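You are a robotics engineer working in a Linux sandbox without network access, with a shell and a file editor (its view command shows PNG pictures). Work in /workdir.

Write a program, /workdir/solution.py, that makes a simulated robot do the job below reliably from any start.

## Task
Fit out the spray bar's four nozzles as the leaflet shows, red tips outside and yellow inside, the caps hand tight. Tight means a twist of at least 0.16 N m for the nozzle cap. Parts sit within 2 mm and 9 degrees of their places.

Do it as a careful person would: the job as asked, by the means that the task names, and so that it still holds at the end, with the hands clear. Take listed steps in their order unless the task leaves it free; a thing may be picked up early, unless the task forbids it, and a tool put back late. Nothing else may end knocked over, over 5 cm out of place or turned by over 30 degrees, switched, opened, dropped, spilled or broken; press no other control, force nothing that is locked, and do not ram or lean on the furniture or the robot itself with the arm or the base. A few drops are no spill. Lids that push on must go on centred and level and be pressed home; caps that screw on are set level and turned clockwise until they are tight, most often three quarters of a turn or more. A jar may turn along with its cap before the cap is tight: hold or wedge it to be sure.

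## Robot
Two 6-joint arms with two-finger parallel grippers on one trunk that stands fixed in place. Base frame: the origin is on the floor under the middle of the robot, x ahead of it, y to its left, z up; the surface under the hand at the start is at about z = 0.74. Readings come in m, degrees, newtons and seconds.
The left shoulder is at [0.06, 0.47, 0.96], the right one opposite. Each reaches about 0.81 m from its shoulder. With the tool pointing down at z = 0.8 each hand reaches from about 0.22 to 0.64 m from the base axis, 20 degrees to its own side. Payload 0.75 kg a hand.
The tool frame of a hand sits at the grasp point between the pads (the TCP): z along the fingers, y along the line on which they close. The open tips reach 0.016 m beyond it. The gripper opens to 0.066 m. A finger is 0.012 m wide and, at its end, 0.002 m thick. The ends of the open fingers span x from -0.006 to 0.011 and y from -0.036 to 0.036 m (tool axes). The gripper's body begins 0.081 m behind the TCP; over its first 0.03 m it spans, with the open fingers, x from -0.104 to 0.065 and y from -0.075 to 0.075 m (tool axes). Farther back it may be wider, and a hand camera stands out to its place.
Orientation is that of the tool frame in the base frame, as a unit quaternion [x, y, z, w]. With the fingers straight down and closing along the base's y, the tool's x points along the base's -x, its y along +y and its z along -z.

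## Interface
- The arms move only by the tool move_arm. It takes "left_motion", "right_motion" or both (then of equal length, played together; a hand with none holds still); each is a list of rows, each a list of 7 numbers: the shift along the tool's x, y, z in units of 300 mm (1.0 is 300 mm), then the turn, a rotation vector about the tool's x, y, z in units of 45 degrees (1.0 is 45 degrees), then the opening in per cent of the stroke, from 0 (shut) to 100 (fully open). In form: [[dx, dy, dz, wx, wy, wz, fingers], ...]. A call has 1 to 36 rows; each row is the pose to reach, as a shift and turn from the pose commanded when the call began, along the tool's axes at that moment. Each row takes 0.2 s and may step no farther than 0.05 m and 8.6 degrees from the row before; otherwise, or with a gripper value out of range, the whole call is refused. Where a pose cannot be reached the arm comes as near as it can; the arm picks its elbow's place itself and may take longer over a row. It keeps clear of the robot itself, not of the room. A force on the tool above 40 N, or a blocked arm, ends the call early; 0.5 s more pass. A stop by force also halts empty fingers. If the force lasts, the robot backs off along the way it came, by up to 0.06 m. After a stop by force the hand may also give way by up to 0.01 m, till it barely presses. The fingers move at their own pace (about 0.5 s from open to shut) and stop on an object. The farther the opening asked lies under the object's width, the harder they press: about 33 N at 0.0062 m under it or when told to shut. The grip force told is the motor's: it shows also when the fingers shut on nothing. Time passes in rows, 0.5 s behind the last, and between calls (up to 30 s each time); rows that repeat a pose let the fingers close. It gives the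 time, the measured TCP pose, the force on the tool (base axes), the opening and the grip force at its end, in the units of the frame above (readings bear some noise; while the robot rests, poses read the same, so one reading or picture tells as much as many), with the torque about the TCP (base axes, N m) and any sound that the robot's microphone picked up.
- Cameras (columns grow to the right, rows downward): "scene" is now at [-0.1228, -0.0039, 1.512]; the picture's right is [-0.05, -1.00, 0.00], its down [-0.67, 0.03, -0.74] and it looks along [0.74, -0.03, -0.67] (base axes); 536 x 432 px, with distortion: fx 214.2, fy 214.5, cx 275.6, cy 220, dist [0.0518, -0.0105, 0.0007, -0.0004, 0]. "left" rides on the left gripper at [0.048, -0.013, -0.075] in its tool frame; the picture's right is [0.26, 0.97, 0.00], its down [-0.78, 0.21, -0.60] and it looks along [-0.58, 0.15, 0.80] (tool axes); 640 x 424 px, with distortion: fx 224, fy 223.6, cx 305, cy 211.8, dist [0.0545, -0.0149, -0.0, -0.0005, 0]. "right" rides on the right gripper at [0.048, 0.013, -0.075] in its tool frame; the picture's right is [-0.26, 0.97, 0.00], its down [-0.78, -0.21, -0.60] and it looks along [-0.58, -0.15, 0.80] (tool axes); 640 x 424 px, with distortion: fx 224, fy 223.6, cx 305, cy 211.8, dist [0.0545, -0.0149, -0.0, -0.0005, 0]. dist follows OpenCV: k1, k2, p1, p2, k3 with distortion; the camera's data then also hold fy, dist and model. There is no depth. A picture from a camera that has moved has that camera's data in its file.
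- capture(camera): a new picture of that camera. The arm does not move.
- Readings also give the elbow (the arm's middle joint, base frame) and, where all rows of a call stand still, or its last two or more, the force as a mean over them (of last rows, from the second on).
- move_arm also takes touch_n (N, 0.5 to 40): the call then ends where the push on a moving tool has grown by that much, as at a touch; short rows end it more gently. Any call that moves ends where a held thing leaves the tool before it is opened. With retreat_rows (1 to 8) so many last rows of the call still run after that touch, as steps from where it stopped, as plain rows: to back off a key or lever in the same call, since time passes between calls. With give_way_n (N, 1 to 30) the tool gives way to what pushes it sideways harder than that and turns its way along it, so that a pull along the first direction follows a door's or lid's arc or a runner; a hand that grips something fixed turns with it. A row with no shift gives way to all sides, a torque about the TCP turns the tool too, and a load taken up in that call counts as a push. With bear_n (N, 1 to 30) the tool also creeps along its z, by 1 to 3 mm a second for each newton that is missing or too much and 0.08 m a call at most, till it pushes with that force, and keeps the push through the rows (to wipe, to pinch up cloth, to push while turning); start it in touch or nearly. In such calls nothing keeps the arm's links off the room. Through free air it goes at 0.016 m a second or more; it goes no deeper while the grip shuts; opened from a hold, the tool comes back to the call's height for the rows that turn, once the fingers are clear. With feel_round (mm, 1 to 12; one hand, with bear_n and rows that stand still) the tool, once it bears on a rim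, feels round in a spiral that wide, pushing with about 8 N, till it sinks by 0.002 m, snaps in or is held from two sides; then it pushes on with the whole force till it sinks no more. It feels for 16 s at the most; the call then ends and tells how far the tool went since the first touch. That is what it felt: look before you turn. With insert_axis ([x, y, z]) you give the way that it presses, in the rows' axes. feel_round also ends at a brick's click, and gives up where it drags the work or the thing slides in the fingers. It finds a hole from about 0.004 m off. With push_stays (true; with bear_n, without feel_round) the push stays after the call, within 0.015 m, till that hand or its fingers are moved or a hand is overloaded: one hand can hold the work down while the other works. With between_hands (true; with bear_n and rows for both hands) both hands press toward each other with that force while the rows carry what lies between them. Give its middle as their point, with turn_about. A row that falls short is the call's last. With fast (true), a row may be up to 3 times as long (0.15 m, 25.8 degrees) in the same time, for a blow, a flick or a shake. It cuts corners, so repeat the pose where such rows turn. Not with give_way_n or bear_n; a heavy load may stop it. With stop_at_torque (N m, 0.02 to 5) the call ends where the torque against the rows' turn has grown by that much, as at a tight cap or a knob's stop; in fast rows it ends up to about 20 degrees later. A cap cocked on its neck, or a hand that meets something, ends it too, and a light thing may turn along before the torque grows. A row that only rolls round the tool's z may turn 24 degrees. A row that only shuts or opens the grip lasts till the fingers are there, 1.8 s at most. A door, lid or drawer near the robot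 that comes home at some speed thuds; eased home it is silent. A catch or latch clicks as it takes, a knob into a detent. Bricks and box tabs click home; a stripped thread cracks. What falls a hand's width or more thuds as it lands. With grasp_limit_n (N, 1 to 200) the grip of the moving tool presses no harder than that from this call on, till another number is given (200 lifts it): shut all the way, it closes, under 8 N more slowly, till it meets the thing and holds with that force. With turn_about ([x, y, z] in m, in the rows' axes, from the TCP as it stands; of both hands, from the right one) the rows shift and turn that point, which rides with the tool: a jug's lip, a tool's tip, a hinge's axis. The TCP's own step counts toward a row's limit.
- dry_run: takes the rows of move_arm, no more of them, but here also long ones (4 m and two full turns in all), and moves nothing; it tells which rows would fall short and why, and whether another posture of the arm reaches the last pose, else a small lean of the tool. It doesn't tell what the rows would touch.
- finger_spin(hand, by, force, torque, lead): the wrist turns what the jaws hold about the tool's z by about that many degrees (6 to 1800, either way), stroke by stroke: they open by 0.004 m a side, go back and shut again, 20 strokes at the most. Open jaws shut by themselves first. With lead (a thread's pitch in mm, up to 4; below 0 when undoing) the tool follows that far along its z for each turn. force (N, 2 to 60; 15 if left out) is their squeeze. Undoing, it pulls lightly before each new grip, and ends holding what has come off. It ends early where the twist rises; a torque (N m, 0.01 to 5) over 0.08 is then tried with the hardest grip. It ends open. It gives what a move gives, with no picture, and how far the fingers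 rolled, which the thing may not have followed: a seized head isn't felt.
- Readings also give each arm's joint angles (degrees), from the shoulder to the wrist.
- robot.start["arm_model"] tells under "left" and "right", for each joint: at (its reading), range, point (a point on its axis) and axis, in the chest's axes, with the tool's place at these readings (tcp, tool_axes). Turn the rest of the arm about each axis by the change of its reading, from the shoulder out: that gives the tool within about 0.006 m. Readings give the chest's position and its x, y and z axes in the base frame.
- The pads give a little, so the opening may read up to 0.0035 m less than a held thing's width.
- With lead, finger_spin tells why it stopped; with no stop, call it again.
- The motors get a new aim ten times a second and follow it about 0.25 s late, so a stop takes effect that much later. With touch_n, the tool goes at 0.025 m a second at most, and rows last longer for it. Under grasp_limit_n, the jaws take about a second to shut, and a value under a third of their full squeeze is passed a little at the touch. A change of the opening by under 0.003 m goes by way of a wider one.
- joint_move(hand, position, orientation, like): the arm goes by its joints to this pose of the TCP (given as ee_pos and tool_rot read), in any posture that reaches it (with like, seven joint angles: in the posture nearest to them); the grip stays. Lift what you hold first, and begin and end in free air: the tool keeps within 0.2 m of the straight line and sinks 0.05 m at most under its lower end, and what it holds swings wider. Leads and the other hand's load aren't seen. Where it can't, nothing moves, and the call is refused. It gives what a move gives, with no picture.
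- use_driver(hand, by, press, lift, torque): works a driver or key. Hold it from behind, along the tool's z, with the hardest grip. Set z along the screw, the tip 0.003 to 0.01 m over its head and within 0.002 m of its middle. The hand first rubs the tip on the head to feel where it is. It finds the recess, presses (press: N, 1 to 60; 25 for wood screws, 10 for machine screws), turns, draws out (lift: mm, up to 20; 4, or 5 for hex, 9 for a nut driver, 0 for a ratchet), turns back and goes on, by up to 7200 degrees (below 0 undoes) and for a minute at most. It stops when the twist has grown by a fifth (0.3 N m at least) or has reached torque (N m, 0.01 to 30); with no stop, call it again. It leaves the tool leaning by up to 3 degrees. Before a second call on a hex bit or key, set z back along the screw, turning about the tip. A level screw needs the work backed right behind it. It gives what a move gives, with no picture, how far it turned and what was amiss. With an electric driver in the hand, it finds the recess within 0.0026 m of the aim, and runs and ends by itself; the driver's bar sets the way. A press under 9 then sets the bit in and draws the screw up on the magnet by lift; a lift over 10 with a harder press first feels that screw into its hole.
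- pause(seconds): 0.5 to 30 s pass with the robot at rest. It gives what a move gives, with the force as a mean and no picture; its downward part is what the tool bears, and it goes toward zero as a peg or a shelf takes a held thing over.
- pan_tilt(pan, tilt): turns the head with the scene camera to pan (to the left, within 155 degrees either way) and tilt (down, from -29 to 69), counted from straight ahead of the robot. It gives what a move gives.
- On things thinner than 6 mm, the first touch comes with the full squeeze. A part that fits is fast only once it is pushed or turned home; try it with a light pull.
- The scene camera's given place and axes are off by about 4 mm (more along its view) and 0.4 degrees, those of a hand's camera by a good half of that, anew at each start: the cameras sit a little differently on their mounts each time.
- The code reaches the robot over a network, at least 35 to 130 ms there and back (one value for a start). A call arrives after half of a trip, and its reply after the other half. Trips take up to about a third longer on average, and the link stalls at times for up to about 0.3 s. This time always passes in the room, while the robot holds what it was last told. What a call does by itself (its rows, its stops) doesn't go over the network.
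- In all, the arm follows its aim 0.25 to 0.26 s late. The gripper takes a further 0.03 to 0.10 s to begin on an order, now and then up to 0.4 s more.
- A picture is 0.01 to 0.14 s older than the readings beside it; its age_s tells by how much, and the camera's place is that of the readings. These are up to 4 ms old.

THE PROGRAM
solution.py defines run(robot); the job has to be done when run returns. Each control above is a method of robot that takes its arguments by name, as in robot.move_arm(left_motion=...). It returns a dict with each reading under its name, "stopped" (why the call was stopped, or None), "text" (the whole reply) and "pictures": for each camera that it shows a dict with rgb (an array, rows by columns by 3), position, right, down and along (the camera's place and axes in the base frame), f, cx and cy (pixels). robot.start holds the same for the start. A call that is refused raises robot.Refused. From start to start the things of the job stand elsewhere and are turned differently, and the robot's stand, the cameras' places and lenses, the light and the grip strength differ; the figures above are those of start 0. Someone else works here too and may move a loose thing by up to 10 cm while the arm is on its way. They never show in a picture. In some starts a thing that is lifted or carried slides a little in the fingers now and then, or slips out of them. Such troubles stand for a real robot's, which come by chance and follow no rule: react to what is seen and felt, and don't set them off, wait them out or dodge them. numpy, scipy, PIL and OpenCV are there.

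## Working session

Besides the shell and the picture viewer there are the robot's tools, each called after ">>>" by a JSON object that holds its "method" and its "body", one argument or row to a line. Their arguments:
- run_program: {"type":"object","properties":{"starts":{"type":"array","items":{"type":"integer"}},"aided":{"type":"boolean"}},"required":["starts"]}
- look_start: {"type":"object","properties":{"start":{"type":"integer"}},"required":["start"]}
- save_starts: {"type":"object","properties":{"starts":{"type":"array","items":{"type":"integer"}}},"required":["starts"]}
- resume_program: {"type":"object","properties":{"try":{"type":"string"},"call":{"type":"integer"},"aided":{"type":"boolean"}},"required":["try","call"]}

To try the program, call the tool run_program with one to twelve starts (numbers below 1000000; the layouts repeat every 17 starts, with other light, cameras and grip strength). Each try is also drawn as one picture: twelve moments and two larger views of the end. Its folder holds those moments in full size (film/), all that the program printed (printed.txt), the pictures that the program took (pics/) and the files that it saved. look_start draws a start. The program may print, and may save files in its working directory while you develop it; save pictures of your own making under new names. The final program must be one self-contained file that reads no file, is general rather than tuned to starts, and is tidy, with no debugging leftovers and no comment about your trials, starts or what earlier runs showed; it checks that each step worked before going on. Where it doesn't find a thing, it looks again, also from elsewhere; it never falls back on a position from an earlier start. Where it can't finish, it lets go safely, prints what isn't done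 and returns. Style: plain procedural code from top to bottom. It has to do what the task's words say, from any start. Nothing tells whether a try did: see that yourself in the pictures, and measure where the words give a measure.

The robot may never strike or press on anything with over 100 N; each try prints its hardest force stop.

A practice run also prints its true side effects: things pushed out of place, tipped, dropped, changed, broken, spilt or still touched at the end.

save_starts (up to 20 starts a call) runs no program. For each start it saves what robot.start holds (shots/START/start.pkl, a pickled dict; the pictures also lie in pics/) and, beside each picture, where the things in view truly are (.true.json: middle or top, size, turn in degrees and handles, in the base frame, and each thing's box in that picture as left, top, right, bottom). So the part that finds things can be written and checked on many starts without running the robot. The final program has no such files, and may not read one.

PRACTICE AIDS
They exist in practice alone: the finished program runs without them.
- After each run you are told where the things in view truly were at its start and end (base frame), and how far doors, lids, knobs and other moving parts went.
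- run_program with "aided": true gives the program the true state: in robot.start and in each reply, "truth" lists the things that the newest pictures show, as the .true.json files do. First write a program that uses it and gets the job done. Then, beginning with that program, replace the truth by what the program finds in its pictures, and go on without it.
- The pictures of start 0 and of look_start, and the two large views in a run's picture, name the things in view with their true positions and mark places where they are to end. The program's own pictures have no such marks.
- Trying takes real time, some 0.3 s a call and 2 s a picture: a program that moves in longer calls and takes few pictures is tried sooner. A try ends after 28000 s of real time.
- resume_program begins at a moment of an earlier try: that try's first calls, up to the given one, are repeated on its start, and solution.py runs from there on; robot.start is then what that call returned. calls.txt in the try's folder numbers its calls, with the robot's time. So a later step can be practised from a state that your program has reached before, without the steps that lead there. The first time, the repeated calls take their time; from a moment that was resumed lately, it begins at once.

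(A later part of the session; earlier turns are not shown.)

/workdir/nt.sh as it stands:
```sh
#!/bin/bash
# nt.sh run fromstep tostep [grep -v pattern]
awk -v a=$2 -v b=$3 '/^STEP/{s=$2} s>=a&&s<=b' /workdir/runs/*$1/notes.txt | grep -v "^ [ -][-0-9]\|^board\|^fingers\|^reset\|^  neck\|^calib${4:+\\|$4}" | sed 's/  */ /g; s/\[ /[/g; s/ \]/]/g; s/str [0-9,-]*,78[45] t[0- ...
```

>>> {"method": "run_program", "body": {
  "starts": [67,55,58,60,64,61],
  "aided": true
}}

```text
start 67: the program ran to its end; ended at 1829 s after 1047 calls; force stops 0; side effects: none; picture: runs/033_start67/film.png
truly, at the start (base frame, m): nozzle strainer middle [0.403, -0.222, 0.766], turned -172.0 degrees; swirl core middle [0.443, 0.003, 0.758], turned -54.0 degrees; red spray tip middle [0.562, -0.371, 0.748], turned -171.0 degrees; nozzle strainer middle [0.512, -0.009, 0.766], turned -2.0 degrees; swirl core middle [0.347, 0.079, 0.747], turned -29.0 degrees; yellow spray tip middle [0.441, -0.322, 0.761], turned -172.0 degrees; nozzle strainer middle [0.337, -0.045, 0.752], turned -52.0 degrees; swirl core middle [0.553, 0.245, 0.758], turned 14.0 degrees; yellow spray tip middle [0.525, 0.039, 0.761], turned 141.0 degrees; swirl core middle [0.381, 0.263, 0.758], turned -18.0 degrees; red spray tip middle [0.588, -0.249, 0.761], turned 97.0 degrees; nozzle cap middle [0.471, -0.416, 0.749], turned 124.0 degrees; nozzle cap middle [0.466, 0.131, 0.763], turned -127.0 degrees; nozzle cap middle [0.394, 0.041, 0.763], turned 35.0 degrees; nozzle cap middle [0.472, -0.057, 0.763], turned -169.0 degrees; blue spray tip middle [0.49, -0.284, 0.761], turned -90.0 degrees
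truly, at the end (base frame, m): yellow spray tip middle [0.441, -0.322, 0.761], turned -172.0 degrees; yellow spray tip middle [0.525, 0.039, 0.761], turned 141.0 degrees; nozzle cap middle [0.471, -0.416, 0.749], turned 124.0 degrees; nozzle cap middle [0.58, 0.096, 0.803], turned -135.0 degrees; nozzle cap middle [0.394, 0.041, 0.763], turned 35.0 degrees; nozzle cap middle [0.472, -0.057, 0.763], turned -169.0 degrees; spark plug packet middle [0.48, -0.525, 0.75], turned -6.0 degrees; service kit box left front ear middle [0.426, -0.63, 0.741], turned to -0.0 degrees (shut 90.0, open 0.0); service kit box left side middle [0.513, -0.63, 0.741], turned to 0.0 degrees (shut 90.0, open 0.0); fuel filter packet middle [0.6, -0.525, 0.75], turned -85.0 degrees; service kit box inner wall middle [0.375, -0.75, 0.741], turned to -0.0 degrees (shut 90.0, open 0.0); service kit box wall top middle [0.401, -0.75, 0.741], turned to -0.0 degrees (shut 90.0, open 0.0); service kit box front wall middle [0.428, -0.75, 0.741], turned to -0.0 degrees (shut 90.0, open 0.0); service kit box left back ear middle [0.598, -0.63, 0.741], turned to 0.0 degrees (shut 90.0, open 0.0); service kit box middle [0.513, -0.75, 0.741], turned -90.0 degrees; service kit box back wall middle [0.599, -0.75, 0.741], turned to -0.0 degrees (shut 90.0, open 0.0)
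truly, parts that move: service kit box left front ear turns from 90 (shut) to 0 (open) degrees: -0 at the start, -0 to -0 on the way, -0 at the end; service kit box left side turns from 90 (shut) to 0 (open) degrees: 0 at the start, 0 to 0 on the way, 0 at the end; service kit box inner wall turns from 90 (shut) to 0 (open) degrees: -0 at the start, -0 to -0 on the way, -0 at the end; service kit box left back ear turns from 90 (shut) to 0 (open) degrees: 0 at the start, 0 to 0 on the way, 0 at the end; service kit box left lid wing turns from 90 (shut) to 0 (open) degrees: 0 at the start, 0 to 0 on the way, 0 at the end; service kit box front wall turns from 90 (shut) to 0 (open) degrees: -0 at the start, -0 to -0 on the way, -0 at the end; service kit box wall top turns from 90 (shut) to 0 (open) degrees: -0 at the start, -0 to -0 on the way, -0 at the end; service kit box back wall turns from 90 (shut) to 0 (open) degrees: -0 at the start, -0 to -0 on the way, -0 at the end
Looking again, as the fingers missed a core.
Looking again, as a pose is out of the left arm's reach.
Looking again, as a pose is out of the left arm's reach.
Looking again, as a pose is out of the left arm's reach.
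Not done: the red of nozzle 1 from the left.
Not done: the yellow of nozzle 2 from the left.
Not done: the yellow of nozzle 3 from the left.
Not done: the red of nozzle 4 from the left.
Not done: the cap of nozzle 1 from the left.
Not done: the cap of nozzle 2 from the left.
Not done: the cap of nozzle 3 from the left.
Not done: the cap of nozzle 4 from the left.

start 55: the program ran to its end; ended at 1735 s after 1087 calls; force stops 1, the hardest at 40 N; side effects: none; picture: runs/033_start55/film.png
truly, at the start (base frame, m): nozzle strainer middle [0.306, -0.089, 0.766], turned -142.0 degrees; swirl core middle [0.345, 0.064, 0.758], turned 93.0 degrees; swirl core middle [0.442, 0.349, 0.758], turned -67.0 degrees; yellow spray tip middle [0.421, -0.031, 0.761], turned -51.0 degrees; nozzle strainer middle [0.481, -0.067, 0.766], turned -111.0 degrees; swirl core middle [0.346, 0.406, 0.744], turned -118.0 degrees; yellow spray tip middle [0.323, 0.109, 0.761], turned -95.0 degrees; nozzle strainer middle [0.272, 0.227, 0.746], turned 84.0 degrees; swirl core middle [0.322, 0.322, 0.758], turned -109.0 degrees; red spray tip middle [0.483, -0.291, 0.748], turned 24.0 degrees; nozzle cap middle [0.35, -0.279, 0.756], turned 157.0 degrees; nozzle cap middle [0.417, 0.118, 0.763], turned -95.0 degrees; nozzle cap middle [0.343, 0.004, 0.763], turned -3.0 degrees; nozzle cap middle [0.392, -0.175, 0.763], turned -56.0 degrees; spray bar board middle [0.455, 0.06, 0.752], turned -90.0 degrees; blue spray tip middle [0.44, 0.0, 0.761], turned -90.0 degrees
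truly, at the end (base frame, m): red spray tip middle [0.431, -0.32, 0.748], turned -47.0 degrees; nozzle cap middle [0.35, -0.279, 0.756], turned 157.0 degrees; nozzle cap middle [0.529, 0.195, 0.803], turned -119.0 degrees; nozzle cap middle [0.343, 0.004, 0.763], turned -3.0 degrees; nozzle cap middle [0.392, -0.175, 0.763], turned -56.0 degrees; service kit box left front ear middle [0.376, -0.53, 0.741], turned to -0.0 degrees (shut 90.0, open 0.0); spark plug packet middle [0.43, -0.425, 0.75], turned -6.0 degrees; service kit box left side middle [0.464, -0.53, 0.741], turned to 0.0 degrees (shut 90.0, open 0.0); service kit box inner wall middle [0.325, -0.65, 0.741], turned to -0.0 degrees (shut 90.0, open 0.0); service kit box wall top middle [0.351, -0.65, 0.741], turned to -0.0 degrees (shut 90.0, open 0.0); service kit box front wall middle [0.378, -0.65, 0.741], turned to -0.0 degrees (shut 90.0, open 0.0); service kit box middle [0.464, -0.65, 0.741], turned -90.0 degrees; fuel filter packet middle [0.55, -0.425, 0.75], turned -85.0 degrees; service kit box left back ear middle [0.548, -0.53, 0.741], turned to 0.0 degrees (shut 90.0, open 0.0); service kit box back wall middle [0.549, -0.65, 0.741], turned to -0.0 degrees (shut 90.0, open 0.0); service kit box right front ear middle [0.376, -0.77, 0.741], turned to -0.0 degrees (shut 90.0, open 0.0)
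truly, parts that move: service kit box left front ear turns from 90 (shut) to 0 (open) degrees: -0 at the start, -0 to -0 on the way, -0 at the end; service kit box left side turns from 90 (shut) to 0 (open) degrees: 0 at the start, 0 to 0 on the way, 0 at the end; service kit box inner wall turns from 90 (shut) to 0 (open) degrees: -0 at the start, -0 to -0 on the way, -0 at the end; service kit box wall top turns from 90 (shut) to 0 (open) degrees: -0 at the start, -0 to -0 on the way, -0 at the end; service kit box front wall turns from 90 (shut) to 0 (open) degrees: -0 at the start, -0 to -0 on the way, -0 at the end; service kit box left back ear turns from 90 (shut) to 0 (open) degrees: 0 at the start, 0 to 0 on the way, 0 at the end; service kit box left lid wing turns from 90 (shut) to 0 (open) degrees: 0 at the start, 0 to 0 on the way, 0 at the end; service kit box back wall turns from 90 (shut) to 0 (open) degrees: -0 at the start, -0 to -0 on the way, -0 at the end
Looking again, as a strainer is not where it was.
Looking again, as the robot reports: stopped in row 6 (right hand): the force on the tool passed its limit at 40 N (the readings are from after the stop); the commanded pose is now the measured one.
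Not done: the red of nozzle 1 from the left.
Not done: the yellow of nozzle 2 from the left.
Not done: the yellow of nozzle 3 from the left.
Not done: the red of nozzle 4 from the left.
Not done: the cap of nozzle 1 from the left.
Not done: the cap of nozzle 2 from the left.
Not done: the cap of nozzle 3 from the left.
Not done: the cap of nozzle 4 from the left.

start 58: the program crashed; ended at 1091 s after 716 calls; force stops 0; side effects: bar cap2 is still touched; picture: runs/033_start58/film.png
truly, at the start (base frame, m): nozzle strainer middle [0.48, 0.346, 0.752], turned 98.0 degrees; swirl core middle [0.42, 0.011, 0.758], turned 33.0 degrees; red spray tip middle [0.37, -0.09, 0.761], turned 18.0 degrees; nozzle strainer middle [0.371, 0.149, 0.766], turned 126.0 degrees; nozzle strainer middle [0.398, 0.309, 0.766], turned 160.0 degrees; swirl core middle [0.544, 0.326, 0.758], turned -88.0 degrees; yellow spray tip middle [0.384, -0.026, 0.761], turned -114.0 degrees; nozzle strainer middle [0.532, 0.193, 0.766], turned 164.0 degrees; swirl core middle [0.338, 0.232, 0.744], turned 26.0 degrees; red spray tip middle [0.375, 0.085, 0.761], turned 48.0 degrees; nozzle cap middle [0.515, -0.334, 0.749], turned -174.0 degrees; nozzle cap middle [0.579, -0.209, 0.763], turned -114.0 degrees; nozzle cap middle [0.435, -0.059, 0.763], turned -154.0 degrees; nozzle cap middle [0.418, -0.286, 0.763], turned 91.0 degrees; blue spray tip middle [0.49, -0.05, 0.761], turned -90.0 degrees; blue spray tip middle [0.49, -0.234, 0.761], turned -90.0 degrees
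truly, at the end (base frame, m): yellow spray tip middle [0.471, -0.353, 0.748], turned -42.0 degrees; swirl core middle [0.579, 0.055, 0.8], turned -153.0 degrees; nozzle cap middle [0.515, -0.334, 0.749], turned -174.0 degrees; nozzle cap middle [0.579, -0.209, 0.763], turned -115.0 degrees; nozzle cap middle [0.579, 0.145, 0.804], turned -157.0 degrees; nozzle cap middle [0.418, -0.286, 0.763], turned 91.0 degrees; spray bar pipe middle [0.595, 0.01, 0.782], turned -90.0 degrees; spray bar board middle [0.505, 0.01, 0.752], turned -90.0 degrees; spray bar leaflet middle [0.774, -0.008, 0.873], turned -91.0 degrees; spark plug packet middle [0.48, -0.475, 0.75], turned -6.0 degrees; service kit box left front ear middle [0.426, -0.58, 0.741], turned to -0.0 degrees (shut 90.0, open 0.0); service kit box left side middle [0.513, -0.58, 0.741], turned to 0.0 degrees (shut 90.0, open 0.0); service kit box inner wall middle [0.375, -0.7, 0.741], turned to -0.0 degrees (shut 90.0, open 0.0); service kit box wall top middle [0.401, -0.7, 0.741], turned to -0.0 degrees (shut 90.0, open 0.0); service kit box front wall middle [0.428, -0.7, 0.741], turned to -0.0 degrees (shut 90.0, open 0.0); fuel filter packet middle [0.6, -0.475, 0.75], turned -85.0 degrees
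truly, parts that move: service kit box left front ear turns from 90 (shut) to 0 (open) degrees: -0 at the start, -0 to -0 on the way, -0 at the end; service kit box left side turns from 90 (shut) to 0 (open) degrees: 0 at the start, 0 to 0 on the way, 0 at the end; service kit box inner wall turns from 90 (shut) to 0 (open) degrees: -0 at the start, -0 to -0 on the way, -0 at the end; service kit box wall top turns from 90 (shut) to 0 (open) degrees: -0 at the start, -0 to -0 on the way, -0 at the end; service kit box front wall turns from 90 (shut) to 0 (open) degrees: -0 at the start, -0 to -0 on the way, -0 at the end
Traceback (most recent call last):
  File "solution.py", line 1652, in run
    work(world)
    ~~~~^^^^^^^
  File "solution.py", line 1717, in work
    for F in (2,2,4,7,11,16): twist(F,40)
                              ~~~~~^^^^^^
  File "solution.py", line 1705, in twist
    drive(world,arm,path(a,a-deg)); r=LOG[-1]['reply']; y2=yaw()
    ~~~~~^^^^^^^^^^^^^^^^^^^^^^^^^
  File "solution.py", line 593, in drive
    return send(world, arm, aims, opening, **options)
  File "solution.py", line 569, in send
    raise RuntimeError(f"the robot reports: {hindrance}")
RuntimeError: the robot reports: stopped in row 5 (left hand): the held thing left the tool; the commanded pose is now the measured one

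start 60: the program ran to its end; ended at 1487 s after 958 calls; force stops 0; side effects: none; picture: runs/033_start60/film.png
truly, at the start (base frame, m): nozzle strainer middle [0.56, 0.312, 0.766], turned 176.0 degrees; swirl core middle [0.421, 0.008, 0.758], turned -156.0 degrees; red spray tip middle [0.404, 0.043, 0.761], turned 95.0 degrees; nozzle strainer middle [0.38, 0.09, 0.766], turned 145.0 degrees; swirl core middle [0.532, 0.176, 0.758], turned 107.0 degrees; yellow spray tip middle [0.384, -0.364, 0.748], turned -60.0 degrees; nozzle strainer middle [0.344, 0.111, 0.752], turned -12.0 degrees; swirl core middle [0.414, -0.038, 0.758], turned 107.0 degrees; yellow spray tip middle [0.383, -0.264, 0.761], turned 5.0 degrees; nozzle strainer middle [0.455, 0.312, 0.766], turned 142.0 degrees; swirl core middle [0.367, 0.019, 0.758], turned -96.0 degrees; red spray tip middle [0.404, -0.086, 0.761], turned 50.0 degrees; nozzle cap middle [0.361, -0.061, 0.763], turned 162.0 degrees; nozzle cap middle [0.478, -0.361, 0.749], turned -2.0 degrees; nozzle cap middle [0.531, -0.28, 0.763], turned -160.0 degrees; nozzle cap middle [0.431, -0.281, 0.763], turned 165.0 degrees
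truly, at the end (base frame, m): yellow spray tip middle [0.384, -0.364, 0.748], turned -60.0 degrees; yellow spray tip middle [0.383, -0.264, 0.761], turned 5.0 degrees; nozzle cap middle [0.581, 0.145, 0.803], turned 172.0 degrees; nozzle cap middle [0.478, -0.361, 0.749], turned -2.0 degrees; nozzle cap middle [0.531, -0.28, 0.763], turned -160.0 degrees; nozzle cap middle [0.431, -0.281, 0.763], turned 165.0 degrees; spark plug packet middle [0.48, -0.475, 0.75], turned -6.0 degrees; service kit box left front ear middle [0.426, -0.58, 0.741], turned to -0.0 degrees (shut 90.0, open 0.0); service kit box left side middle [0.513, -0.58, 0.741], turned to 0.0 degrees (shut 90.0, open 0.0); service kit box inner wall middle [0.375, -0.7, 0.741], turned to -0.0 degrees (shut 90.0, open 0.0); service kit box wall top middle [0.401, -0.7, 0.741], turned to -0.0 degrees (shut 90.0, open 0.0); service kit box front wall middle [0.428, -0.7, 0.741], turned to -0.0 degrees (shut 90.0, open 0.0); fuel filter packet middle [0.6, -0.475, 0.75], turned -85.0 degrees; service kit box left back ear middle [0.598, -0.58, 0.741], turned to 0.0 degrees (shut 90.0, open 0.0); service kit box middle [0.513, -0.7, 0.741], turned -90.0 degrees; service kit box back wall middle [0.599, -0.7, 0.741], turned to -0.0 degrees (shut 90.0, open 0.0)
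truly, parts that move: service kit box left front ear turns from 90 (shut) to 0 (open) degrees: -0 at the start, -0 to -0 on the way, -0 at the end; service kit box left side turns from 90 (shut) to 0 (open) degrees: 0 at the start, 0 to 0 on the way, 0 at the end; service kit box inner wall turns from 90 (shut) to 0 (open) degrees: -0 at the start, -0 to -0 on the way, -0 at the end; service kit box wall top turns from 90 (shut) to 0 (open) degrees: -0 at the start, -0 to -0 on the way, -0 at the end; service kit box front wall turns from 90 (shut) to 0 (open) degrees: -0 at the start, -0 to -0 on the way, -0 at the end; service kit box left back ear turns from 90 (shut) to 0 (open) degrees: 0 at the start, 0 to 0 on the way, 0 at the end; service kit box back wall turns from 90 (shut) to 0 (open) degrees: -0 at the start, -0 to -0 on the way, -0 at the end
Looking again, as a strainer is not where it was.
Not done: the red of nozzle 1 from the left.
Not done: the yellow of nozzle 2 from the left.
Not done: the yellow of nozzle 3 from the left.
Not done: the red of nozzle 4 from the left.
Not done: the cap of nozzle 1 from the left.
Not done: the cap of nozzle 2 from the left.
Not done: the cap of nozzle 3 from the left.
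Not done: the cap of nozzle 4 from the left.

start 64: the program ran to its end; ended at 1177 s after 777 calls; force stops 0; side effects: none; picture: runs/033_start64/film.png
truly, at the start (base frame, m): nozzle strainer middle [0.386, 0.312, 0.766], turned 90.0 degrees; swirl core middle [0.401, -0.118, 0.758], turned 88.0 degrees; red spray tip middle [0.425, 0.201, 0.761], turned 8.0 degrees; nozzle strainer middle [0.543, -0.135, 0.766], turned 51.0 degrees; swirl core middle [0.363, 0.114, 0.758], turned -174.0 degrees; yellow spray tip middle [0.394, 0.01, 0.761], turned -137.0 degrees; nozzle strainer middle [0.364, -0.039, 0.766], turned -46.0 degrees; yellow spray tip middle [0.543, 0.146, 0.761], turned 80.0 degrees; nozzle strainer middle [0.363, 0.048, 0.766], turned -105.0 degrees; swirl core middle [0.514, 0.301, 0.758], turned 166.0 degrees; red spray tip middle [0.534, -0.288, 0.761], turned 115.0 degrees; nozzle cap middle [0.379, -0.275, 0.763], turned 6.0 degrees; nozzle cap middle [0.462, -0.297, 0.763], turned 116.0 degrees; nozzle cap middle [0.48, -0.162, 0.763], turned 100.0 degrees; nozzle cap middle [0.562, -0.344, 0.749], turned -11.0 degrees; spray bar board middle [0.505, 0.01, 0.752], turned -90.0 degrees
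truly, at the end (base frame, m): yellow spray tip middle [0.543, 0.146, 0.761], turned 80.0 degrees; nozzle cap middle [0.379, -0.275, 0.763], turned 6.0 degrees; nozzle cap middle [0.462, -0.297, 0.763], turned 116.0 degrees; nozzle cap middle [0.58, 0.145, 0.803], turned 173.0 degrees; nozzle cap middle [0.562, -0.344, 0.749], turned -11.0 degrees; spark plug packet middle [0.48, -0.475, 0.75], turned -6.0 degrees; service kit box left front ear middle [0.426, -0.58, 0.741], turned to -0.0 degrees (shut 90.0, open 0.0); service kit box left side middle [0.513, -0.58, 0.741], turned to 0.0 degrees (shut 90.0, open 0.0); service kit box inner wall middle [0.375, -0.7, 0.741], turned to -0.0 degrees (shut 90.0, open 0.0); service kit box wall top middle [0.401, -0.7, 0.741], turned to -0.0 degrees (shut 90.0, open 0.0); service kit box front wall middle [0.428, -0.7, 0.741], turned to -0.0 degrees (shut 90.0, open 0.0); fuel filter packet middle [0.6, -0.475, 0.75], turned -85.0 degrees; blue spray tip middle [0.49, -0.234, 0.761], turned -90.0 degrees; service kit box left back ear middle [0.598, -0.58, 0.741], turned to 0.0 degrees (shut 90.0, open 0.0); service kit box middle [0.513, -0.7, 0.741], turned -90.0 degrees; service kit box back wall middle [0.599, -0.7, 0.741], turned to -0.0 degrees (shut 90.0, open 0.0)
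truly, parts that move: service kit box left front ear turns from 90 (shut) to 0 (open) degrees: -0 at the start, -0 to -0 on the way, -0 at the end; service kit box left side turns from 90 (shut) to 0 (open) degrees: 0 at the start, 0 to 0 on the way, 0 at the end; service kit box inner wall turns from 90 (shut) to 0 (open) degrees: -0 at the start, -0 to -0 on the way, -0 at the end; service kit box wall top turns from 90 (shut) to 0 (open) degrees: -0 at the start, -0 to -0 on the way, -0 at the end; service kit box front wall turns from 90 (shut) to 0 (open) degrees: -0 at the start, -0 to -0 on the way, -0 at the end; service kit box left back ear turns from 90 (shut) to 0 (open) degrees: 0 at the start, 0 to 0 on the way, 0 at the end; service kit box back wall turns from 90 (shut) to 0 (open) degrees: -0 at the start, -0 to -0 on the way, -0 at the end
Not done: the red of nozzle 1 from the left.
Not done: the yellow of nozzle 2 from the left.
Not done: the yellow of nozzle 3 from the left.
Not done: the red of nozzle 4 from the left.
Not done: the cap of nozzle 1 from the left.
Not done: the cap of nozzle 2 from the left.
Not done: the cap of nozzle 3 from the left.
Not done: the cap of nozzle 4 from the left.

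start 61: the program crashed; ended at 2035 s after 1102 calls; force stops 0; side effects: bar cap2 is still touched; picture: runs/033_start61/film.png
truly, at the start (base frame, m): nozzle strainer middle [0.467, 0.398, 0.746], turned 130.0 degrees; swirl core middle [0.412, 0.187, 0.758], turned 51.0 degrees; red spray tip middle [0.37, 0.095, 0.761], turned -121.0 degrees; nozzle strainer middle [0.34, 0.241, 0.766], turned -163.0 degrees; swirl core middle [0.478, -0.017, 0.758], turned 126.0 degrees; yellow spray tip middle [0.382, 0.015, 0.761], turned -47.0 degrees; nozzle strainer middle [0.316, 0.001, 0.766], turned -42.0 degrees; swirl core middle [0.507, 0.254, 0.758], turned 38.0 degrees; yellow spray tip middle [0.37, -0.175, 0.761], turned -46.0 degrees; nozzle strainer middle [0.277, 0.156, 0.746], turned -49.0 degrees; swirl core middle [0.489, 0.149, 0.758], turned 161.0 degrees; red spray tip middle [0.468, -0.287, 0.748], turned -163.0 degrees; nozzle cap middle [0.318, -0.279, 0.749], turned -54.0 degrees; nozzle cap middle [0.405, -0.096, 0.763], turned -70.0 degrees; nozzle cap middle [0.294, 0.095, 0.757], turned -25.0 degrees; nozzle cap middle [0.308, -0.129, 0.763], turned -34.0 degrees
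truly, at the end (base frame, m): swirl core middle [0.529, 0.106, 0.8], turned -31.0 degrees; red spray tip middle [0.37, 0.095, 0.761], turned -120.0 degrees; yellow spray tip middle [0.382, 0.015, 0.761], turned -47.0 degrees; yellow spray tip middle [0.37, -0.175, 0.761], turned -46.0 degrees; red spray tip middle [0.468, -0.287, 0.748], turned -163.0 degrees; nozzle cap middle [0.318, -0.279, 0.749], turned -54.0 degrees; nozzle cap middle [0.405, -0.096, 0.763], turned -70.0 degrees; nozzle cap middle [0.529, 0.196, 0.804], turned -59.0 degrees; nozzle cap middle [0.308, -0.129, 0.763], turned -34.0 degrees; spray bar pipe middle [0.544, 0.061, 0.782], turned -90.0 degrees; spray bar board middle [0.455, 0.06, 0.752], turned -90.0 degrees; blue spray tip middle [0.44, 0.0, 0.761], turned -90.0 degrees; service kit box left front ear middle [0.376, -0.53, 0.741], turned to -0.0 degrees (shut 90.0, open 0.0); spray bar leaflet middle [0.745, 0.063, 0.873], turned -84.0 degrees; spark plug packet middle [0.43, -0.425, 0.75], turned -6.0 degrees; service kit box left side middle [0.463, -0.53, 0.741], turned to 0.0 degrees (shut 90.0, open 0.0)
truly, parts that move: service kit box left front ear turns from 90 (shut) to 0 (open) degrees: -0 at the start, -0 to -0 on the way, -0 at the end; service kit box left side turns from 90 (shut) to 0 (open) degrees: 0 at the start, 0 to 0 on the way, 0 at the end; service kit box inner wall turns from 90 (shut) to 0 (open) degrees: -0 at the start, -0 to -0 on the way, -0 at the end; service kit box wall top turns from 90 (shut) to 0 (open) degrees: -0 at the start, -0 to -0 on the way, -0 at the end
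Looking again, as a strainer is not where it was.
Looking again, as a strainer is not where it was.
Traceback (most recent call last):
  File "solution.py", line 1652, in run
    work(world)
    ~~~~^^^^^^^
  File "solution.py", line 1717, in work
    for F in (2,2,4,7,11,16): twist(F,40)
                              ~~~~~^^^^^^
  File "solution.py", line 1705, in twist
    drive(world,arm,path(a,a-deg)); r=LOG[-1]['reply']; y2=yaw()
    ~~~~~^^^^^^^^^^^^^^^^^^^^^^^^^
  File "solution.py", line 593, in drive
    return send(world, arm, aims, opening, **options)
  File "solution.py", line 569, in send
    raise RuntimeError(f"the robot reports: {hindrance}")
RuntimeError: the robot reports: stopped in row 5 (left hand): the held thing left the tool; the commanded pose is now the measured one
```

```bash
cd /workdir && for r in 67 55 60 64 58; do echo "== $r"; grep "on neck.* cap" runs/033_start$r/notes.txt | sed 's/.*cap [-0-9]*,[-0-9]*,\([^;]*\).*/\1/' | tr '\n' ';'; echo; grep "^TW" runs/033_start$r/notes.txt | awk '{printf "%s%s:%s,%s,%s(%s)%s  ", $2, ($3>0?"cw":"ccw"), $6,$7,$8,$10,$12$13$14}'; echo; done
```

```text
== 67
808 t0 y-150;
25cw:-149.0,-149.0,-149.0(0.44)  25cw:-149.0,-149.0,-149.0(0.44)  2ccw:-149.0,-149.0,-149.0(-0.02)  5ccw:-149.0,-149.0,-149.0(-0.09)  9ccw:-149.0,-148.0,-149.0(-0.17)  14ccw:-149.0,-148.0,-149.0(-0.1)  20ccw:-149.0,-147.0,-147.0(-0.34)  2ccw:-147.0,-147.0,-147.0(-0.06)  5ccw:-147.0,-147.0,-147.0(-0.14)  9ccw:-147.0,-147.0,-147.0(-0.17)  14ccw:-147.0,-147.0,-147.0(-0.27)  20ccw:-147.0,-141.0,-141.0(-0.31)  20ccw:-141.0,-116.0,-116.0(-0.09)  2cw:-116.0,-127.0,-127.0(0.04)  2cw:-127.0,-130.0,-130.0(0.02)  4cw:-130.0,-130.0,-130.0(0.02)  7cw:-130.0,-135.0,-135.0(0.17)  11cw:-135.0,-136.0,-136.0(0.2)  16cw:-136.0,-143.0,-143.0(0.27)  2ccw:-143.0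,-143.0,-143.0(-0.1)  5ccw:-143.0,-143.0,-143.0(-0.07)  9ccw:-143.0,-143.0,-143.0(-0.17)  14ccw:-143.0,-141.0,-141.0(-0.27)  25cw:-141.0,-149.0,-149.0(0.43)  25cw:-149.0,-149.0,-149.0(0.43)  2ccw:-149.0,-149.0,-149.0(-0.01)  5ccw:-149.0,-148.0,-149.0(-0.11)  9ccw:-149.0,-148.0,-149.0(-0.15)  14ccw:-149.0,-148.0,-149.0(-0.2)  20ccw:-148.0,-143.0,-143.0(-0.36)  2ccw:-143.0,-143.0,-143.0(-0.07)  5ccw:-143.0,-143.0,-143.0(-0.11)  9ccw:-143.0,-143.0,-143.0(-0.23)  14ccw:-143.0,-142.0,-142.0(-0.29)  20ccw:-142.0,-134.0,-134.0(-0.21)  20ccw:-135.0,-95.0,-95.0(-0.09)  2cw:-95.0,-123.0,-123.0(0.1)  2cw:-123.0,-125.0,-125.0(0.01)  4cw:-125.0,-129.0,-129.0(0.0)  7cw:-129.0,-133.0,-133.0(0.04)  11cw:-133.0,-137.0,-137.0(0.2)  16cw:-137.0,-143.0,-143.0(0.26)  2ccw:-143.0,-143.0,-143.0(-0.07)  5ccw:-143.0,-142.0,-142.0(-0.11)  9ccw:-142.0,-142.0,-143.0(-0.23)  14ccw:-142.0,-142.0,-142.0(-0.31)  20ccw:-143.0,-135.0,-135.0(-0.24)  
== 55
808 t0 y-120;
25cw:-119.0,-120.0,-120.0(0.53)  25cw:-119.0,-120.0,-119.0(0.47)  2ccw:-119.0,-120.0,-120.0(-0.01)  5ccw:-119.0,-119.0,-119.0(-0.06)  9ccw:-119.0,-119.0,-119.0(-0.13)  14ccw:-119.0,-119.0,-119.0(-0.09)  20ccw:-119.0,-119.0,-119.0(-0.14)  25ccw:-119.0,-119.0,-119.0(-0.19)  2ccw:-119.0,-119.0,-119.0(-0.02)  5ccw:-119.0,-119.0,-119.0(-0.03)  9ccw:-119.0,-119.0,-119.0(-0.07)  14ccw:-119.0,-119.0,-119.0(-0.1)  20ccw:-119.0,-119.0,-119.0(-0.1)  20ccw:-119.0,-81.0,-81.0(-0.05)  2cw:-81.0,-98.0,-98.0(0.02)  2cw:-98.0,-100.0,-100.0(-0.01)  4cw:-100.0,-100.0,-100.0(0.08)  7cw:-100.0,-102.0,-102.0(0.11)  11cw:-102.0,-108.0,-108.0(0.2)  16cw:-108.0,-120.0,-120.0(0.26)  2ccw:-119.0,-119.0,-119.0(-0.03)  5ccw:-119.0,-119.0,-119.0(-0.04)  9ccw:-119.0,-119.0,-119.0(-0.13)  14ccw:-119.0,-119.0,-119.0(-0.1)  20ccw:-119.0,-119.0,-119.0(-0.2)  25ccw:-119.0,-119.0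,-119.0(-0.2)  25cw:-119.0,-120.0,-120.0(0.47)  25cw:-119.0,-120.0,-119.0(0.5)  2ccw:-119.0,-120.0,-120.0(-0.02)  5ccw:-119.0,-119.0,-119.0(-0.03)  9ccw:-119.0,-119.0,-119.0(-0.08)  14ccw:-119.0,-119.0,-119.0(-0.1)  20ccw:-119.0,-119.0,-119.0(-0.19)  25ccw:-119.0,-119.0,-119.0(-0.21)  2ccw:-119.0,-119.0,-119.0(-0.02)  5ccw:-119.0,-119.0,-119.0(-0.06)  9ccw:-119.0,-119.0,-119.0(0.03)  14ccw:-119.0,-119.0,-119.0(-0.1)  20ccw:-119.0,-119.0,-119.0(-0.17)  20ccw:-119.0,-81.0,-81.0(-0.05)  2cw:-81.0,-98.0,-98.0(0.03)  2cw:-98.0,-98.0,-98.0(0.04)  4cw:-98.0,-101.0,-101.0(0.08)  7cw:-101.0,-101.0,-101.0(0.04)  11cw:-101.0,-111.0,-111.0(0.2)  16cw:-111.0,-120.0,-119.0(0.26)  2ccw:-119.0,-119.0,-119.0(0.03)  5ccw:-119.0,-119.0,-119.0(-0.05)  9ccw:-119.0,-119.0,-119.0(0.02)  14ccw:-119.0,-119.0,-119.0(-0.1)  20ccw:-119.0,-119.0,-119.0(-0.14)  25ccw:-119.0,-119.0,-119.0(-0.24)  
== 60
811 t12 y137;  on neck 155 cap 0.26 [-0.29  0.04 -2.48] other 0.33 [-0.79  1.66 21.06] 79.28 T:cor 580,145,800 t0 y93;808 t0 y167;
25cw:173.0,167.0,167.0(0.23)  25cw:167.0,167.0,167.0(0.23)  2ccw:167.0,167.0,167.0(-0.1)  5ccw:167.0,167.0,167.0(-0.13)  9ccw:167.0,167.0,167.0(-0.13)  14ccw:167.0,167.0,167.0(-0.26)  20ccw:167.0,171.0,171.0(-0.33)  2ccw:171.0,171.0,171.0(-0.04)  5ccw:171.0,171.0,171.0(-0.06)  9ccw:171.0,171.0,171.0(-0.12)  14ccw:171.0,171.0,171.0(-0.14)  20ccw:171.0,171.0,171.0(-0.3)  20ccw:171.0,-175.0,-175.0(-0.2)  2cw:-175.0,-176.0,-175.0(0.01)  2cw:-175.0,-177.0,-177.0(0.0)  4cw:-177.0,-177.0,-177.0(0.09)  7cw:-177.0,-178.0,-178.0(0.16)  11cw:-178.0,180.0,-180.0(0.18)  16cw:-180.0,172.0,172.0(0.06)  2ccw:172.0,172.0,172.0(0.01)  5ccw:172.0,172.0,172.0(-0.06)  9ccw:172.0,172.0,172.0(-0.01)  14ccw:172.0,172.0,172.0(-0.12)  20ccw:172.0,172.0,172.0(-0.23)  25ccw:172.0,172.0,172.0(-0.3)  25cw:172.0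,167.0,167.0(0.2)  25cw:167.0,167.0,167.0(0.21)  2ccw:167.0,167.0,167.0(-0.1)  5ccw:167.0,167.0,167.0(-0.14)  9ccw:167.0,167.0,167.0(-0.13)  14ccw:167.0,167.0,167.0(-0.25)  20ccw:167.0,171.0,171.0(-0.27)  2ccw:171.0,171.0,171.0(-0.04)  5ccw:171.0,171.0,171.0(-0.09)  9ccw:171.0,171.0,171.0(-0.12)  14ccw:171.0,171.0,171.0(-0.21)  20ccw:171.0,171.0,171.0(-0.28)  20ccw:171.0,-151.0,-151.0(-0.04)  2cw:-152.0,-170.0,-170.0(0.03)  2cw:-170.0,-171.0,-171.0(0.05)  4cw:-171.0,-173.0,-173.0(0.09)  7cw:-173.0,-177.0,-177.0(0.16)  11cw:-177.0,178.0,178.0(0.14)  16cw:178.0,172.0,172.0(0.15)  2ccw:172.0,172.0,172.0(0.0)  5ccw:172.0,172.0,172.0(-0.05)  9ccw:172.0,172.0,172.0(-0.02)  14ccw:173.0,173.0,172.0(-0.16)  20ccw:172.0,172.0,172.0(-0.15)  25ccw:172.0,173.0,172.0(-0.28)  
== 64
811 t12 y166;
25cw:164.0,164.0,164.0(0.26)  25cw:164.0,164.0,164.0(0.26)  2ccw:164.0,164.0,164.0(-0.03)  5ccw:164.0,164.0,164.0(-0.12)  9ccw:164.0,164.0,164.0(-0.16)  14ccw:164.0,167.0,167.0(-0.26)  2ccw:167.0,167.0,167.0(-0.08)  5ccw:167.0,167.0,167.0(-0.13)  9ccw:167.0,167.0,167.0(-0.14)  14ccw:167.0,167.0,167.0(-0.25)  20ccw:167.0,170.0,170.0(-0.26)  20ccw:170.0,-175.0,-175.0(-0.13)  2cw:-175.0,-175.0,-175.0(0.0)  2cw:-175.0,-175.0,-175.0(0.07)  4cw:-175.0,-179.0,-179.0(0.1)  7cw:-178.0,-179.0,-179.0(0.13)  11cw:-179.0,173.0,173.0(0.01)  16cw:173.0,170.0,170.0(0.14)  2ccw:170.0,170.0,170.0(-0.03)  5ccw:170.0,170.0,170.0(-0.13)  9ccw:170.0,170.0,170.0(-0.1)  14ccw:170.0,170.0,170.0(-0.2)  20ccw:170.0,170.0,170.0(-0.29)  25ccw:170.0,172.0,172.0(-0.23)  25cw:172.0,164.0,164.0(0.21)  25cw:164.0,164.0,164.0(0.21)  2ccw:164.0,164.0,164.0(-0.06)  5ccw:164.0,164.0,164.0(-0.06)  9ccw:164.0,164.0,164.0(-0.12)  14ccw:164.0,168.0,168.0(-0.3)  2ccw:168.0,168.0,168.0(-0.06)  5ccw:168.0,168.0,168.0(-0.07)  9ccw:168.0,168.0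,168.0(-0.05)  14ccw:168.0,168.0,168.0(-0.21)  20ccw:168.0,169.0,169.0(-0.28)  20ccw:169.0,-174.0,-174.0(-0.12)  2cw:-174.0,-174.0,-174.0(0.03)  2cw:-174.0,-177.0,-177.0(0.09)  4cw:-177.0,-177.0,-177.0(0.05)  7cw:-177.0,-179.0,-179.0(0.07)  11cw:-179.0,174.0,174.0(0.03)  16cw:174.0,173.0,173.0(0.1)  2ccw:173.0,173.0,173.0(0.05)  5ccw:173.0,173.0,173.0(-0.01)  9ccw:173.0,173.0,173.0(-0.05)  14ccw:173.0,173.0,173.0(-0.12)  20ccw:173.0,173.0,173.0(-0.06)  25ccw:173.0,174.0,173.0(-0.15)  
== 58
808 t0 y-121;
25cw:-178.0,-179.0,-179.0(0.4)  25cw:-179.0,-179.0,-179.0(0.47)  2ccw:-179.0,-178.0,-178.0(-0.01)  5ccw:-178.0,-178.0,-178.0(-0.03)  9ccw:-178.0,-178.0,-178.0(-0.06)  14ccw:-178.0,-178.0,-178.0(-0.17)  20ccw:-178.0,-178.0,-178.0(-0.12)  25ccw:-178.0,-178.0,-178.0(-0.18)  2ccw:-178.0,-178.0,-178.0(-0.02)  5ccw:-178.0,-178.0,-178.0(-0.07)  9ccw:-178.0,-178.0,-178.0(-0.07)  14ccw:-178.0,-178.0,-178.0(-0.19)  20ccw:-178.0,-178.0,-178.0(-0.12)  20ccw:-178.0,-144.0,-144.0(-0.02)  2cw:-144.0,-157.0,-158.0(0.01)  2cw:-157.0,-158.0,-158.0(0.0)  4cw:-157.0,-158.0,-158.0(0.04)  7cw:-158.0,-159.0,-159.0(0.02)  11cw:-159.0,-165.0,-165.0(0.11)  16cw:-165.0,-179.0,-179.0(0.35)  2ccw:-179.0,-179.0,-179.0(0.0)  5ccw:-179.0,-178.0,-178.0(-0.03)  9ccw:-178.0,-178.0,-178.0(-0.11)  14ccw:-178.0,-178.0,-178.0(-0.11)  20ccw:-178.0,-178.0,-178.0(-0.12)  25ccw:-179.0,-178.0,-178.0(-0.21)  25cw:-178.0,-179.0,-179.0(0.49)  25cw:-179.0,-179.0,-178.0(0.11)  2ccw:-179.0,-178.0,-179.0(-0.07)  5ccw:-178.0,-178.0,-178.0(-0.05)  9ccw:-178.0,-178.0,-178.0(-0.11)  14ccw:-179.0,-178.0,-178.0(-0.12)  20ccw:-178.0,-178.0,-178.0(-0.09)  25ccw:-178.0,-178.0,-178.0(-0.16)  2ccw:-178.0,-179.0,-179.0(-0.02)  5ccw:-178.0,-178.0,-178.0(-0.07)  9ccw:-178.0,-178.0,-178.0(-0.06)  14ccw:-178.0,-178.0,-178.0(-0.14)  20ccw:-178.0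,-178.0,-178.0(-0.1)  20ccw:-178.0,-144.0,-144.0(-0.05)  2cw:-144.0,-157.0,-157.0(0.0)  
```

```bash
cd /workdir; for r in 67 55 58 60 64 61; do echo "== $r"; ./nt.sh 033_start$r 4 7 | grep "STEP\|FAULT\|press\|on neck.*core\|TROUBLE\|open" | sed 's/^STEP \([0-9]*\).*/\n\1:/; s/ on neck [0-9]* core \([0-9.]*\) .*other \([0-9.]*\) .*T:/ chk \1\/\2 T:/; s/T:cor [-0-9]*,[-0-9]*,/T/; s/ press \[\S* \S* \(\S*\)\] \[.*, \(\S*\)\] \S* [0-9]*/ PRESS z\1 F\2/; s/FAULT core [0-9]*/FAULT/; s/open [0-9]*/open/; s/\(TROUBLE.\{30\}\).*/ \1/' | tr -d '\n' | sed 's/\([4-7]:\)/\n\1/g'; echo; done
```

```text
== 67

4: open T800 t0 chk 0.7/0.6 T800 t0
5:TROUBLE the fingers missed a core FAULT T809 t29 chk 0.6/0.8 T809 t28 TROUBLE a pose is out of the left arm chk 0.6/0.8 T809 t28 TROUBLE a pose is out of the left arm chk 0.6/0.7 T809 t28 TROUBLE a pose is out of the left arm chk 0.6/0.7 T809 t28
6: FAULT T800 t0 chk 0.6/0.7 T800 t0
7: FAULT T800 t0 chk 0.6/0.6 T800 t0 open T800 t0;cap 580,95,808 t0
== 55

4: open T801 t6 chk 0.7/0.7 T800 t0
5: FAULT T809 t25 chk 0.6/0.8 T809 t25 PRESS z-3.7 F1.4 T800 t0; chk 0.7/0.6 T800 t0
6: FAULT T800 t0 chk 0.6/0.7 T800 t0 PRESS z-4.1 F1.1 T800 t0 chk 0.6/0.6 T800 t0
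7: TROUBLE the robot reports: stopped in chk 0.4/0.2 T: open T800 t0; chk 0.7/0.6 T800 t0 open T800 t0;cap 530,195,808 t0
== 58

4: open T800 t1 chk 0.7/0.6 T800 t0
5: FAULT T800 t0 chk 0.7/0.5 T800 t0
6: FAULT T800 t0; chk 0.6/0.6 T800 t0; PRESS z-2.7 F1.6 T800 t0; chk 0.6/0.6 T800 t0;
7: FAULT T808 t26; chk 0.6/0.7 T808 t26; PRESS z-3.5 F0.3 T800 t0; chk 0.6/0.6 T800 t0; open T800 t0;cap 580,145,808 t0
== 60

4: open T800 t0 chk 0.6/0.6 T800 t0 PRESS z-0.4 F1.7 T: chk 0.6/0.6 T800 t0
5: FAULT T800 t0 chk 0.6/0.6 T800 t0 PRESS z-3.8 F2.5 T800 t0 chk 0.6/0.6 T800 t0
6: FAULT T809 t24; chk 0.6/0.6 T809 t24; PRESS z0.3 F1.4 T800 t0; chk 0.6/0.5 T800 t0;
7: FAULT T800 t0 chk 0.7/0.6 T800 t0 open T800 t0;cap 581,144,811 t12 open T800 t0;cap 580,145,808 t0
== 64

4: open T800 t0 chk 0.8/0.6 T800 t0
5: FAULT T800 t0 chk 0.6/0.7 T800 t0
6: FAULT T800 t0; chk 0.7/0.6 T800 t0;
7: FAULT T800 t0 chk 0.7/0.6 T800 t0 open T800 t0;cap 581,144,811 t12
== 61

4: open T800 t0 chk 0.6/0.6 T800 t0
5: FAULT T808 t29 chk 0.5/0.7 T808 t29 PRESS z-3.5 F3.3 T800 t0 chk 0.6/0.6 T800 t0
6: FAULT T758 t0;cor 530,15,800 t0 chk 0.6/0.6 T800 t0 PRESS z-2.8 F2.9 T800 t0 chk 0.6/0.6 T800 t0
7: FAULT T809 t25; chk 0.5/0.7 T809 t25; PRESS z-4.2 F1.2 T800 t0; chk 0.7/0.6 T800 t0; open T800 t0;cap 530,195,808 t0
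```

```bash
cd /workdir && wc -l src/*.py && cat build.sh
```

```text
   19 src/05_dev.py
  188 src/10_base.py
  100 src/20_shapes.py
   72 src/25_models.py
  147 src/30_edges.py
  175 src/40_motion.py
  164 src/50_looking.py
  186 src/60_finding.py
  166 src/70_planning.py
  234 src/80_handling.py
   67 src/85_screwing.py
  141 src/90_job.py
 1659 total
#!/bin/bash
# build.sh [experiment.py | final]
cd /workdir
if [ "$1" = final ]; then cat src/*.py | grep -v '#dev$' > solution.py; else cat src/*.py $1 > solution.py; fi
python3 -m py_compile solution.py && rm -rf __pycache__
```

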